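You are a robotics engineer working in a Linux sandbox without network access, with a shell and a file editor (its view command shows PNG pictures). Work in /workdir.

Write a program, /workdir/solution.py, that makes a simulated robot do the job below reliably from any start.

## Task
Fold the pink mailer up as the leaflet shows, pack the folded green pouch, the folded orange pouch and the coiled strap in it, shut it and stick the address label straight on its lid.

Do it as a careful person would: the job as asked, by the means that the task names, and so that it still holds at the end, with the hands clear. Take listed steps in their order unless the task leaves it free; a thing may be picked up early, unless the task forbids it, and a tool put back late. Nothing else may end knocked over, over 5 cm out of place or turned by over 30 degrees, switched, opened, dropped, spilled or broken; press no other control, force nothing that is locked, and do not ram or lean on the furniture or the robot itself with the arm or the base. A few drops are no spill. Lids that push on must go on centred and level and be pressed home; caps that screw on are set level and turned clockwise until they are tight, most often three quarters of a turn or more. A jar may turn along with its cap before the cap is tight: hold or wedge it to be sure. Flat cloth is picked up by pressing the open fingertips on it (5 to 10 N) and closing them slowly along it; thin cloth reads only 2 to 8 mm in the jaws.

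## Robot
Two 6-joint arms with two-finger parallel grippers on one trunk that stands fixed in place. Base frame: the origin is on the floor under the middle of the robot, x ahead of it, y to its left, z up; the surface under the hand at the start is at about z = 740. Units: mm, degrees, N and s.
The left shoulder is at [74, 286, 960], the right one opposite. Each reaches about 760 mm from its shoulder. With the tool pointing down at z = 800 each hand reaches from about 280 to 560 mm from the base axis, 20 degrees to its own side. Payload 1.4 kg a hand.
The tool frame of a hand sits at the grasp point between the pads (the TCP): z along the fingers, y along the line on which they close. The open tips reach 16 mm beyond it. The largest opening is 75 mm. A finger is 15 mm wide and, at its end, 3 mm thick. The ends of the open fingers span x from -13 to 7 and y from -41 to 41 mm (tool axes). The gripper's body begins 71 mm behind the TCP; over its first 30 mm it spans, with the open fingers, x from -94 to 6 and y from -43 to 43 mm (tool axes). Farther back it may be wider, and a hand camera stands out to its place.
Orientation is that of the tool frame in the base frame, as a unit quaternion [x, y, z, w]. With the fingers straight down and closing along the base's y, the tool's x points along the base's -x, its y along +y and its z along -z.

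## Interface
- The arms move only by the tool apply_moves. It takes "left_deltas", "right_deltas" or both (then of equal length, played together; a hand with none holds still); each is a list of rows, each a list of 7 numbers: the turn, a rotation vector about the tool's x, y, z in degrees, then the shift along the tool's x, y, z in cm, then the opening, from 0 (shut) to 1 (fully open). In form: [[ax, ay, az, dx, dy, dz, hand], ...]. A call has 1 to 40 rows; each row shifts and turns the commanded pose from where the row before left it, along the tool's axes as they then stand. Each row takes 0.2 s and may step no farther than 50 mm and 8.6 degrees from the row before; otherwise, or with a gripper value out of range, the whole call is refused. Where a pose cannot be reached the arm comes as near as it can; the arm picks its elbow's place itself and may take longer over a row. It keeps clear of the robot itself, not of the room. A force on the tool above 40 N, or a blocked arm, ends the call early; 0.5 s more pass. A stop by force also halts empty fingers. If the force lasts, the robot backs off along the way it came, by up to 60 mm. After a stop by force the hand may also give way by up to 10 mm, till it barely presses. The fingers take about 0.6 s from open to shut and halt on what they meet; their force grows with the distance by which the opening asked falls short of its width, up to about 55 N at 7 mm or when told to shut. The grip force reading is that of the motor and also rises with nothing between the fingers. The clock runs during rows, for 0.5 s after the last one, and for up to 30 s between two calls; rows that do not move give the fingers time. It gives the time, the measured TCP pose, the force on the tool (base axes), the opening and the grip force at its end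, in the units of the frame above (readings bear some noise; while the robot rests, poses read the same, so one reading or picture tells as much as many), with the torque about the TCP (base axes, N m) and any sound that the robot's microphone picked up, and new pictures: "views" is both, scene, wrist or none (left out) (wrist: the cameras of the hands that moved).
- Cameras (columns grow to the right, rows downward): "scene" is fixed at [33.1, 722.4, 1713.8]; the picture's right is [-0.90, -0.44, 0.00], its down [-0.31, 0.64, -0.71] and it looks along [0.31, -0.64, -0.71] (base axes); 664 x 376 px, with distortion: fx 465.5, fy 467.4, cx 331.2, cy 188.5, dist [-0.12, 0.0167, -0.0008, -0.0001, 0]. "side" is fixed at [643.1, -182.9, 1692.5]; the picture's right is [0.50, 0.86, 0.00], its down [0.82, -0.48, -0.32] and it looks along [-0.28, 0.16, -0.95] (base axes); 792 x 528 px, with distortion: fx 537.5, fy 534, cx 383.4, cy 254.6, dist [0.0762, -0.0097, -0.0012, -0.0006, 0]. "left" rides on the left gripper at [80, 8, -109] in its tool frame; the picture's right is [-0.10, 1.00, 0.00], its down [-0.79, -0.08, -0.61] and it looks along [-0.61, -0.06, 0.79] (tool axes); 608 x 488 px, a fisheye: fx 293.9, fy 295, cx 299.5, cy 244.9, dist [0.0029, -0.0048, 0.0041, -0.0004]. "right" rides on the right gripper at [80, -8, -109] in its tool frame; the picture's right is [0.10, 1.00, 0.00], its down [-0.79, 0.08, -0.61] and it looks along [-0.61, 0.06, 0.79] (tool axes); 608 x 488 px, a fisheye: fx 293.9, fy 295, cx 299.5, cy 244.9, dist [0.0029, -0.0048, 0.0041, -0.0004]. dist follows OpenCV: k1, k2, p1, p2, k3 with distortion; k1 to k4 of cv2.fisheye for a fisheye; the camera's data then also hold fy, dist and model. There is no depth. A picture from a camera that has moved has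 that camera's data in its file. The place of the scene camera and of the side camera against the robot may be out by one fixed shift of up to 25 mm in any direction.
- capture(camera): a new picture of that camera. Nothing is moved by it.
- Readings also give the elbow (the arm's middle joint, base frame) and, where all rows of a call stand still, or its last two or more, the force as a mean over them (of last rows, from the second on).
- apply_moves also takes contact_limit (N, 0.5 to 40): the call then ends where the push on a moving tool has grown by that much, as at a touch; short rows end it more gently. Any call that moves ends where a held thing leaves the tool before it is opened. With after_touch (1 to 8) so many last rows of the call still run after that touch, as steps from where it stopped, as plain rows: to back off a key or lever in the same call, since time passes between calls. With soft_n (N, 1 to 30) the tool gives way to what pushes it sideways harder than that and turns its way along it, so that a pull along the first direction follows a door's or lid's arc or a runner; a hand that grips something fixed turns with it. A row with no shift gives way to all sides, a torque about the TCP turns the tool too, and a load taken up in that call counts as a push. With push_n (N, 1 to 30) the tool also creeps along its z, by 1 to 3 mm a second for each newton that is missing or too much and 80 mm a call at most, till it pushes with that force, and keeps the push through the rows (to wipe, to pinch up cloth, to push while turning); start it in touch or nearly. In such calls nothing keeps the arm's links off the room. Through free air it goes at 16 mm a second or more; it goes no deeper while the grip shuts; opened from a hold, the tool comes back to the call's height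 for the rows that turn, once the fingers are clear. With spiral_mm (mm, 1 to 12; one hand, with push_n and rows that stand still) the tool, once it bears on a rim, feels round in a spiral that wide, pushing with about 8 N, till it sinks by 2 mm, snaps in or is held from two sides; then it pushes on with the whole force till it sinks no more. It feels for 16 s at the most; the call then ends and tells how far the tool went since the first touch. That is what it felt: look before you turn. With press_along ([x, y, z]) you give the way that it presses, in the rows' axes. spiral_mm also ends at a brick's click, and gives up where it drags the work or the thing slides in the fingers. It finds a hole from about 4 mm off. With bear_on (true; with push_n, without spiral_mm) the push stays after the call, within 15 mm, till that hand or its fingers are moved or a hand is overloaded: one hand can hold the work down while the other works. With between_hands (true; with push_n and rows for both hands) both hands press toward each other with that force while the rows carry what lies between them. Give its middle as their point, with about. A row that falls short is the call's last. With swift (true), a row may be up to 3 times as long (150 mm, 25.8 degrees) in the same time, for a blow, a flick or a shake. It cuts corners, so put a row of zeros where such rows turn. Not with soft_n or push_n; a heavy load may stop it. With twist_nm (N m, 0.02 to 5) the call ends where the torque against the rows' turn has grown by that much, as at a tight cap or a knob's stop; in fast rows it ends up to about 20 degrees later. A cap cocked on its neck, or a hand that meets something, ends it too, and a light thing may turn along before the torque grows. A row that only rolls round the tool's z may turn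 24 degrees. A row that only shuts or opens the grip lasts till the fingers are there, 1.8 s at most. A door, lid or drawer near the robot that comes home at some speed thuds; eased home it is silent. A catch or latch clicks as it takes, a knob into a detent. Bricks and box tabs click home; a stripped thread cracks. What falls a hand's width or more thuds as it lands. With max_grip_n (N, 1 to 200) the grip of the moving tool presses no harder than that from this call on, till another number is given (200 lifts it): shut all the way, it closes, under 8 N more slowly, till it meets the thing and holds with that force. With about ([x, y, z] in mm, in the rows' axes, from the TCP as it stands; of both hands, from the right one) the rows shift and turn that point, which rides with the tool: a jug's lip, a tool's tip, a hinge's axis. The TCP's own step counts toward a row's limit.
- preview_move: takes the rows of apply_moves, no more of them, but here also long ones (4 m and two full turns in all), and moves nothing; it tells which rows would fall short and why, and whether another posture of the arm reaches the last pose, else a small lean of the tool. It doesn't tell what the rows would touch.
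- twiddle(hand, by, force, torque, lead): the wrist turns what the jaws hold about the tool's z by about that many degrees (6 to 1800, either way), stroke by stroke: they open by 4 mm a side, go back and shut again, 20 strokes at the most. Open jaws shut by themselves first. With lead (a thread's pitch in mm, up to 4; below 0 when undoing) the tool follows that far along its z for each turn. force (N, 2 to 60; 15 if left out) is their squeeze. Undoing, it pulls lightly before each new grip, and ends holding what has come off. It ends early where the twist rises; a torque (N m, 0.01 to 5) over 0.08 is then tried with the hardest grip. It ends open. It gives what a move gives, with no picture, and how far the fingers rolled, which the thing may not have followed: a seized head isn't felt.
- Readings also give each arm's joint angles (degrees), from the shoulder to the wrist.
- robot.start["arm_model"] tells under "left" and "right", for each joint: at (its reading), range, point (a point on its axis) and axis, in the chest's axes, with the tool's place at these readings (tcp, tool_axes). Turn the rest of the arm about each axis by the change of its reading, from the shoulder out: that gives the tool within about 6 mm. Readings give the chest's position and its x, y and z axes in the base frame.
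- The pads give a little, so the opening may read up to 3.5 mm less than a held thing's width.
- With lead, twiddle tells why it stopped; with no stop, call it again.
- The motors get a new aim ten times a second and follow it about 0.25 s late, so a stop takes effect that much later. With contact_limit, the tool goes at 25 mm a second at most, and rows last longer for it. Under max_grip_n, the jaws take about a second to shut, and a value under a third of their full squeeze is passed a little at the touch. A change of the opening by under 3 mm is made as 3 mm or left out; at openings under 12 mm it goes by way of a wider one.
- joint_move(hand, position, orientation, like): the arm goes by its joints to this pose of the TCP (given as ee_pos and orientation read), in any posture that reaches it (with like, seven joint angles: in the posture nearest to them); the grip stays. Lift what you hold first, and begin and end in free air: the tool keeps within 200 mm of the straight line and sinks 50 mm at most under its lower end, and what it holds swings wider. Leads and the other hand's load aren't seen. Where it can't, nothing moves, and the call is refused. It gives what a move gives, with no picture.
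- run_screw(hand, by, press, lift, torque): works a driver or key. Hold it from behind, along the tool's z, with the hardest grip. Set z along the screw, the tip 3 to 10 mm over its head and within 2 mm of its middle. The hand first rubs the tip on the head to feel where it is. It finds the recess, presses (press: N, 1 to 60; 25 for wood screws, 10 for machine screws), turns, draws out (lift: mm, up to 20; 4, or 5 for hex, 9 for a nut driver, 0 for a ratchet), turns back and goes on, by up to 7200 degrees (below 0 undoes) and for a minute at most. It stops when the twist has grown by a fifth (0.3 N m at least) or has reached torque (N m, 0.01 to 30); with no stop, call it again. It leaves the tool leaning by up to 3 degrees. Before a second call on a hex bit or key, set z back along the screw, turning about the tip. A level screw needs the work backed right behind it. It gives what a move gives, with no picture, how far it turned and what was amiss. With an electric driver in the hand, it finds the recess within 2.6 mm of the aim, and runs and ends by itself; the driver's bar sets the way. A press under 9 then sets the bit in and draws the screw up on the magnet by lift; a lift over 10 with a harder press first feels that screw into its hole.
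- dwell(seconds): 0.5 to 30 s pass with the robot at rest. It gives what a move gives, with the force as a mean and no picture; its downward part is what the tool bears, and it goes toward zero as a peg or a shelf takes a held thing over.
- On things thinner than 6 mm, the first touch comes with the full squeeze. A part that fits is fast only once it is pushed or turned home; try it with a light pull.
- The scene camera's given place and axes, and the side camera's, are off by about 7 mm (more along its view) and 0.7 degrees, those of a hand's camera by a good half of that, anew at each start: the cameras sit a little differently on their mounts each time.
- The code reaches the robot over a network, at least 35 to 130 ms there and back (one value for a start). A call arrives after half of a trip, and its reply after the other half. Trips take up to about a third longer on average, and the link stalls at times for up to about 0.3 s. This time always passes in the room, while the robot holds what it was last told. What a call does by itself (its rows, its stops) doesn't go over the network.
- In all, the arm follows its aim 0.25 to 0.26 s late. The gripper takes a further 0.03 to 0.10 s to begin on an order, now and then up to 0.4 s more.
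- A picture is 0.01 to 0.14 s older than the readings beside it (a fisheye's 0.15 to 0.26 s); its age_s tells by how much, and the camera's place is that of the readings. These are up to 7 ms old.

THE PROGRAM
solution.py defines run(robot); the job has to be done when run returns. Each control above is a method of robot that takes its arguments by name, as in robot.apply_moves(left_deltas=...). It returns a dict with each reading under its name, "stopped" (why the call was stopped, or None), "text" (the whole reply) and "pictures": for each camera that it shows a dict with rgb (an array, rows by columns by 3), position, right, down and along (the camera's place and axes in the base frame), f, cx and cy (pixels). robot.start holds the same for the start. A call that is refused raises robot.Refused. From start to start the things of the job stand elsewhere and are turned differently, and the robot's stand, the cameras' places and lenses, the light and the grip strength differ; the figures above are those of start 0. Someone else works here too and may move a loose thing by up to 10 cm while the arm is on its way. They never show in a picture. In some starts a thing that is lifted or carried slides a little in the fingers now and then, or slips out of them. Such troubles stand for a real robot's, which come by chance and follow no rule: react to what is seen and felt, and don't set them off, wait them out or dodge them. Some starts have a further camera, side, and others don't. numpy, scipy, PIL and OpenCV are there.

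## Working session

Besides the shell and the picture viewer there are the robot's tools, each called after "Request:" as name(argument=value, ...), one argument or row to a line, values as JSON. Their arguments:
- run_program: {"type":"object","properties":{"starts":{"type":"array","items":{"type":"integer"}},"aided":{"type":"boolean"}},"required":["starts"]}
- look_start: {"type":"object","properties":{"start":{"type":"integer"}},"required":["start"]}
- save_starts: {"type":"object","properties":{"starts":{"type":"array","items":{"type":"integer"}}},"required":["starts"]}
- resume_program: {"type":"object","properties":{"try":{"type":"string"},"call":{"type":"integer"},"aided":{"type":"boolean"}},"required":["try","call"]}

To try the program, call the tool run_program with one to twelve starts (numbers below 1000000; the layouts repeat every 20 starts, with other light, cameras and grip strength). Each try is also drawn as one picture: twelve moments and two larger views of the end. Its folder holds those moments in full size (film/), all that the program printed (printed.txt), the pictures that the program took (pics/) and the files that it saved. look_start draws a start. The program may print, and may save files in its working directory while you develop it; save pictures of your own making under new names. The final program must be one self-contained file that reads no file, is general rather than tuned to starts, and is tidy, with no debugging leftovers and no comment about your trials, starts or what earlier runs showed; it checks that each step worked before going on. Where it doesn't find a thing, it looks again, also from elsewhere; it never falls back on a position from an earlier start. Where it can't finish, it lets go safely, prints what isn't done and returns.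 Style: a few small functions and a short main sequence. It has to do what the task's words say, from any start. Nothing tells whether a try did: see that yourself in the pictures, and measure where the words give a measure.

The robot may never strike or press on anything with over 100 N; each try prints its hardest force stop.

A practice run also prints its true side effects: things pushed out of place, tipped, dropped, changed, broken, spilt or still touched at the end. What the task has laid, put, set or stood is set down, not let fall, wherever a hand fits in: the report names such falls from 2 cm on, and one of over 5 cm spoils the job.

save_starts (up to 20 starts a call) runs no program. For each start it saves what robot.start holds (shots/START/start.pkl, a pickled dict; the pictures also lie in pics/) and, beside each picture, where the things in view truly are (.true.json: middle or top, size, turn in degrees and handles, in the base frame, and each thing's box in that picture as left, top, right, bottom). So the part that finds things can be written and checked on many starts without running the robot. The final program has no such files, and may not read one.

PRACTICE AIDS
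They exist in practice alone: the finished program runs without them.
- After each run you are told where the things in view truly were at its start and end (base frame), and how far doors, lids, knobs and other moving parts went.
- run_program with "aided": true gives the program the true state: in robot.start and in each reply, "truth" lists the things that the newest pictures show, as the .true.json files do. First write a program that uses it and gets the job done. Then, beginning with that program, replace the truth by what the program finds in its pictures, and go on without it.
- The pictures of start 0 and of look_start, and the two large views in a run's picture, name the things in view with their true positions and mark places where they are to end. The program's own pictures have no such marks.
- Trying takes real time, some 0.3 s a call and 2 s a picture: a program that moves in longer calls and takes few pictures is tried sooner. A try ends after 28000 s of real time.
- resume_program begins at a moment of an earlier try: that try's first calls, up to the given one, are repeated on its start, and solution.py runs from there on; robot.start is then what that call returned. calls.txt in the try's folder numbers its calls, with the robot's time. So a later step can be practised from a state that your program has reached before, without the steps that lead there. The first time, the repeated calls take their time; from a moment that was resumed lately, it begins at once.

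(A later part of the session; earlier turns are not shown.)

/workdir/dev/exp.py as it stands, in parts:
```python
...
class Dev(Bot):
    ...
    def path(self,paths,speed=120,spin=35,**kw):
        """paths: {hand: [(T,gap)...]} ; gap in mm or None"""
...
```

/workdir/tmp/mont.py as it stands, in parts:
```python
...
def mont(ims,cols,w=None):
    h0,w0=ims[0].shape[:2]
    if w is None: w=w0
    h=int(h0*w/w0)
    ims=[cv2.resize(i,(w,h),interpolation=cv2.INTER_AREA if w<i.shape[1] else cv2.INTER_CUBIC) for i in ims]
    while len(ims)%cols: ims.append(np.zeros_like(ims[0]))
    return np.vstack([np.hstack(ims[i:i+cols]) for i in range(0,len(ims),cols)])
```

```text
truly, at the start (base frame, mm): pink mailer middle [270.0, 82.0, 741.0], turned -106.0 degrees; folded green pouch middle [364.0, -282.0, 749.0], turned 103.0 degrees; pink mailer inside top [274.0, 81.0, 743.0], turned -106.0 degrees; folded orange pouch middle [226.0, -296.0, 749.0], turned 157.0 degrees; coiled strap middle [231.0, -198.0, 749.0], turned -46.0 degrees; address label middle [428.0, 273.0, 815.0], turned -83.0 degrees; pink mailer back wall middle [354.0, 59.0, 741.0], turned to -0.0 degrees (shut 90.0, open 0.0); pink mailer left outer wall middle [305.0, 204.0, 741.0], turned to -0.0 degrees (shut 90.0, open 0.0); pink mailer left back ear middle [385.0, 172.0, 741.0], turned to 0.0 degrees (shut 90.0, open 0.0); pink mailer left wall top middle [314.0, 237.0, 741.0], turned to 0.0 degrees (shut 90.0, open 0.0); pink mailer front wall middle [187.0, 106.0, 741.0], turned to 0.0 degrees (shut 90.0, open 0.0); pink mailer left front ear middle [220.0, 219.0, 741.0], turned to -0.0 degrees (shut 90.0, open 0.0); pink mailer lid middle [436.0, 36.0, 741.0], turned to -0.0 degrees (shut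 90.0, open 0.0); pink mailer left inner wall middle [323.0, 269.0, 741.0], turned to 0.0 degrees (shut 90.0, open 0.0); pink mailer left lid wing middle [466.0, 138.0, 741.0], turned to 0.0 degrees (shut 90.0, open 0.0); pink mailer right inner wall middle [218.0, -104.0, 741.0], turned to 0.0 degrees (shut 90.0, open 0.0)
truly, at the end (base frame, mm): pink mailer middle [415.0, -63.0, 741.0], turned -91.0 degrees; folded green pouch middle [427.0, -43.0, 752.0], turned -89.0 degrees; pink mailer inside top [419.0, -63.0, 743.0], turned -91.0 degrees; folded orange pouch middle [423.0, -39.0, 770.0], turned -90.0 degrees; coiled strap middle [428.0, -114.0, 752.0], turned 61.0 degrees; address label middle [408.0, -80.0, 802.0], turned -104.0 degrees; pink mailer right wall top middle [414.0, -156.0, 803.0], turned to 84.9 degrees (shut 90.0, open 0.0); pink mailer left wall top middle [416.0, 30.0, 803.0], turned to 90.0 degrees (shut 90.0, open 0.0); pink mailer right outer wall middle [414.0, -159.0, 772.0], turned to 89.6 degrees (shut 90.0, open 0.0); pink mailer right front ear middle [382.0, -155.0, 771.0], turned to 89.5 degrees (shut 90.0, open 0.0); pink mailer right lid wing middle [414.0, -146.0, 778.0], turned to 93.9 degrees (shut 90.0, open 0.0); pink mailer right inner wall middle [414.0, -152.0, 773.0], turned to 94.4 degrees (shut 90.0, open 0.0); pink mailer left front ear middle [384.0, 30.0, 771.0], turned to 89.5 degrees (shut 90.0, open 0.0); pink mailer left outer wall middle [416.0, 33.0, 772.0], turned to 89.5 degrees (shut 90.0, open 0.0); pink mailer left lid wing middle [417.0, 20.0, 778.0], turned to 92.6 degrees (shut 90.0, open 0.0); pink mailer left inner wall middle [416.0, 26.0, 773.0], turned to 89.4 degrees (shut 90.0, open 0.0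)
truly, parts that move: pink mailer back wall turns from 90 (shut) to 0 (open) degrees: -0 at the start, -0 to 149.7 on the way, 91.2 at the end; pink mailer left outer wall turns from 90 (shut) to 0 (open) degrees: -0 at the start, -0.1 to 90.4 on the way, 89.5 at the end; pink mailer left back ear turns from 90 (shut) to 0 (open) degrees: 0 at the start, -33.9 to 150.9 on the way, 89.5 at the end; pink mailer left wall top turns from 90 (shut) to 0 (open) degrees: 0 at the start, 0 to 99 on the way, 90 at the end; pink mailer front wall turns from 90 (shut) to 0 (open) degrees: 0 at the start, 0 to 147 on the way, 89.2 at the end; pink mailer left front ear turns from 90 (shut) to 0 (open) degrees: -0 at the start, -27.9 to 155.5 on the way, 89.5 at the end; pink mailer lid turns from 90 (shut) to 0 (open) degrees: -0 at the start, -19.3 to 91.2 on the way, 91.2 at the end; pink mailer left inner wall turns from 90 (shut) to 0 (open) degrees: 0 at the start, 0 to 110.4 on the way, 89.4 at the end
Stopped: the label does not lie straight on the lid. Not done: label mailer, check lid.

start 130: the program ran to its end; ended at 1080 s after 628 calls; force stops 0; side effects: none; picture: runs/110_start130/film.png
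truly, at the start (base frame, mm): pink mailer middle [313.0, 71.0, 741.0], turned -98.0 degrees; folded green pouch middle [635.0, -221.0, 749.0], turned 103.0 degrees; pink mailer inside top [317.0, 70.0, 743.0], turned -98.0 degrees; folded orange pouch middle [494.0, -282.0, 749.0], turned -168.0 degrees; coiled strap middle [522.0, -165.0, 749.0], turned -100.0 degrees; address label middle [445.0, 348.0, 815.0], turned -122.0 degrees; pink mailer left outer wall middle [331.0, 196.0, 741.0], turned to -0.0 degrees (shut 90.0, open 0.0); pink mailer left front ear middle [245.0, 199.0, 741.0], turned to -0.0 degrees (shut 90.0, open 0.0); pink mailer right inner wall middle [285.0, -121.0, 741.0], turned to 0.0 degrees (shut 90.0, open 0.0); pink mailer front wall middle [227.0, 83.0, 741.0], turned to 0.0 degrees (shut 90.0, open 0.0); pink mailer left wall top middle [336.0, 229.0, 741.0], turned to 0.0 degrees (shut 90.0, open 0.0); pink mailer right wall top middle [290.0, -88.0, 741.0], turned to 0.0 degrees (shut 90.0, open 0.0); pink mailer left back ear middle [414.0, 175.0, 741.0], turned to 0.0 degrees (shut 90.0, open 0.0); pink mailer back wall middle [399.0, 58.0, 741.0], turned to -0.0 degrees (shut 90.0, open 0.0); pink mailer right back ear middle [381.0, -58.0, 741.0], turned to 0.0 degrees (shut 90.0, open 0.0); pink mailer left inner wall middle [340.0, 262.0, 741.0], turned to 0.0 degrees (shut 90.0, open 0.0)
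truly, at the end (base frame, mm): pink mailer middle [473.0, -61.0, 741.0], turned -106.0 degrees; folded green pouch middle [489.0, -42.0, 752.0], turned -107.0 degrees; pink mailer inside top [477.0, -62.0, 743.0], turned -106.0 degrees; folded orange pouch middle [490.0, -40.0, 770.0], turned -108.0 degrees; coiled strap middle [472.0, -112.0, 752.0], turned 52.0 degrees; address label middle [468.0, -83.0, 802.0], turned -106.0 degrees; pink mailer right wall top middle [448.0, -151.0, 803.0], turned to 85.8 degrees (shut 90.0, open 0.0); pink mailer left wall top middle [498.0, 28.0, 803.0], turned to 86.4 degrees (shut 90.0, open 0.0); pink mailer right outer wall middle [447.0, -154.0, 772.0], turned to 89.6 degrees (shut 90.0, open 0.0); pink mailer right back ear middle [478.0, -159.0, 770.0], turned to 89.5 degrees (shut 90.0, open 0.0); pink mailer left front ear middle [468.0, 36.0, 771.0], turned to 89.5 degrees (shut 90.0, open 0.0); pink mailer right lid wing middle [452.0, -140.0, 778.0], turned to 97.7 degrees (shut 90.0, open 0.0); pink mailer right inner wall middle [449.0, -147.0, 773.0], turned to 93.5 degrees (shut 90.0, open 0.0); pink mailer right front ear middle [417.0, -142.0, 771.0], turned to 89.5 degrees (shut 90.0, open 0.0); pink mailer left outer wall middle [499.0, 31.0, 772.0], turned to 89.6 degrees (shut 90.0, open 0.0); pink mailer left lid wing middle [496.0, 18.0, 778.0], turned to 95.2 degrees (shut 90.0, open 0.0)
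truly, parts that move: pink mailer left outer wall turns from 90 (shut) to 0 (open) degrees: -0 at the start, -0.1 to 90.5 on the way, 89.6 at the end; pink mailer left front ear turns from 90 (shut) to 0 (open) degrees: -0 at the start, -34 to 152.3 on the way, 89.5 at the end; pink mailer right inner wall turns from 90 (shut) to 0 (open) degrees: 0 at the start, 0 to 111.2 on the way, 93.5 at the end; pink mailer front wall turns from 90 (shut) to 0 (open) degrees: 0 at the start, 0 to 148.4 on the way, 89.3 at the end; pink mailer left wall top turns from 90 (shut) to 0 (open) degrees: 0 at the start, 0 to 99 on the way, 86.4 at the end; pink mailer right wall top turns from 90 (shut) to 0 (open) degrees: 0 at the start, 0 to 99.4 on the way, 85.8 at the end; pink mailer left back ear turns from 90 (shut) to 0 (open) degrees: 0 at the start, -53.6 to 149.8 on the way, 89.5 at the end; pink mailer back wall turns from 90 (shut) to 0 (open) degrees: -0 at the start, -0 to 154.8 on the way, 91.1 at the end
The mailer is folded, packed, shut and labelled.
```

```bash
cd /workdir; cmp solution.py src_110/main.py && echo same; python - <<'EOF'
import glob,cv2,sys
sys.path.insert(0,'/workdir/tmp'); from mont import mont
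ims=[]
for S in (112,113,114,115,116,117,118,119,130,128):
    P=sorted(glob.glob(f'/workdir/runs/110_start{S}/pics/*.png'))
    f=P[-1] if S==128 else P[-2]
    im=cv2.resize(cv2.imread(f),(608,488)); cv2.putText(im,str(S),(5,28),0,1,(0,0,255),2); ims.append(im)
P=sorted(glob.glob('/workdir/runs/110_start128/pics/*.png'))
for f in (P[-4],P[-3]):
    im=cv2.resize(cv2.imread(f),(608,488)); cv2.putText(im,'128:'+f.split('/')[-1][:7],(5,28),0,1,(0,0,255),2); ims.append(im)
cv2.imwrite('/workdir/tmp/o.png',mont(ims,4,440))
EOF
```

```text
same
```

View /workdir/tmp/o.png

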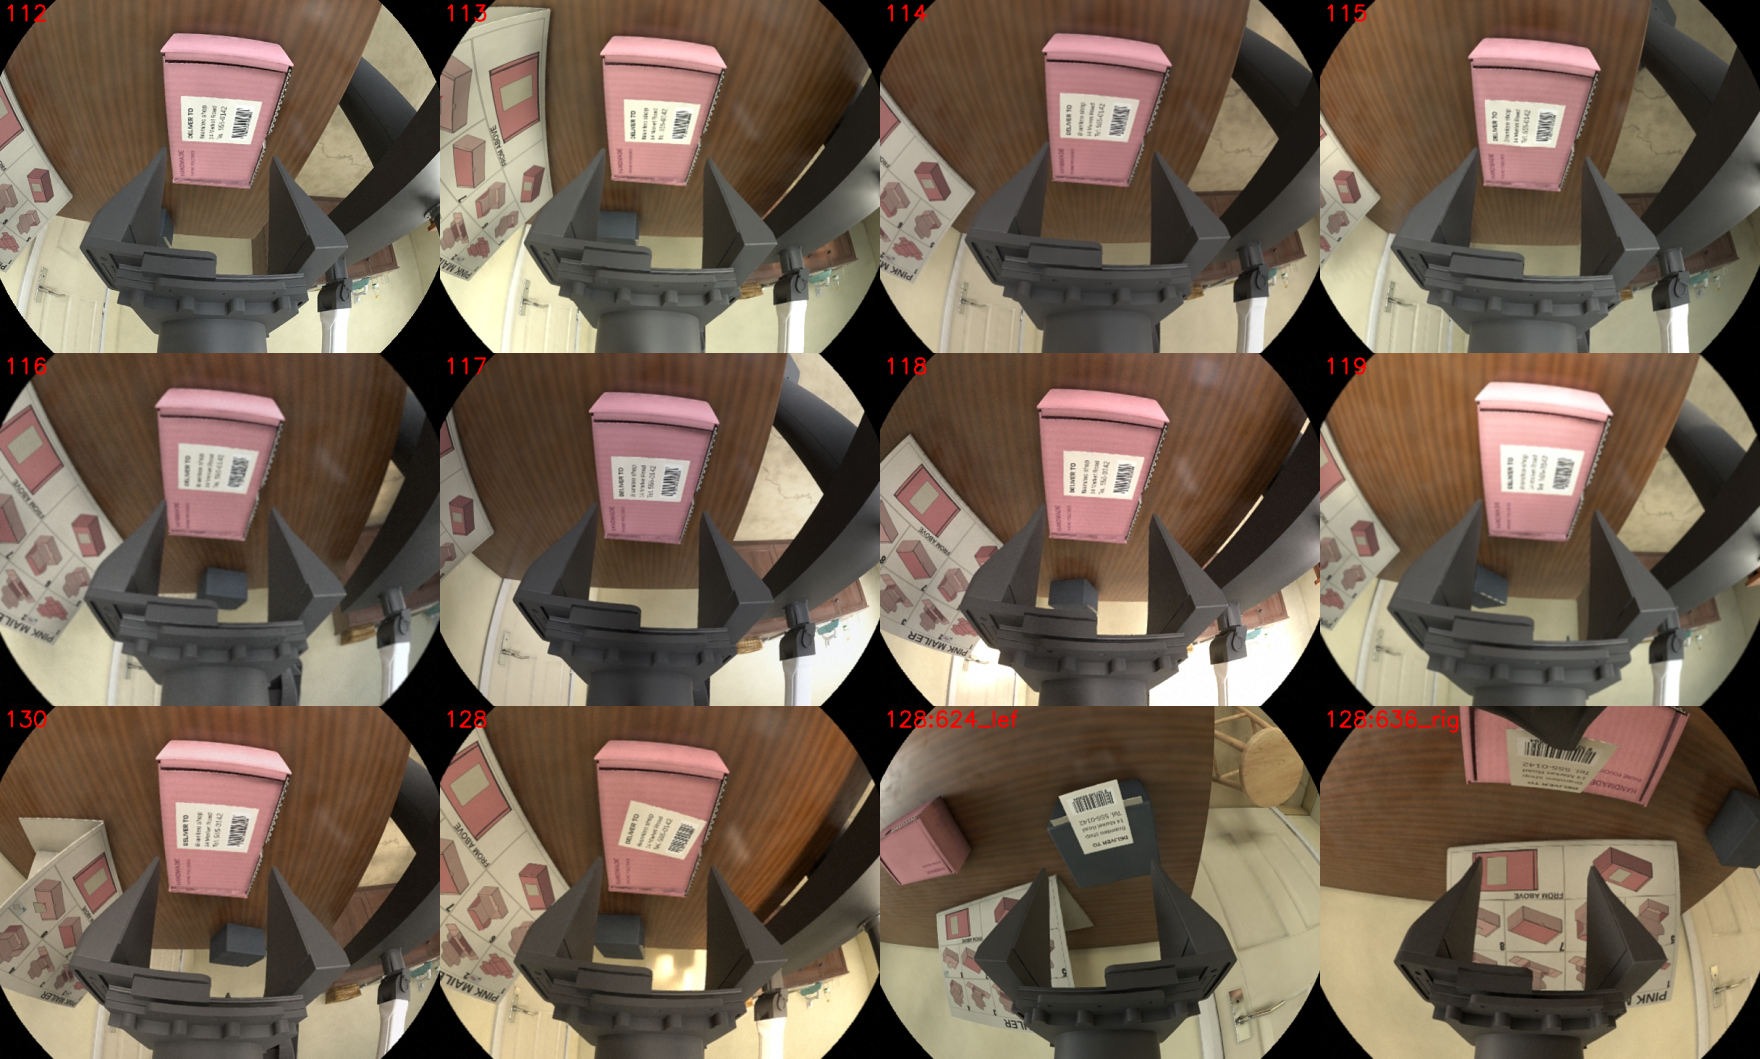

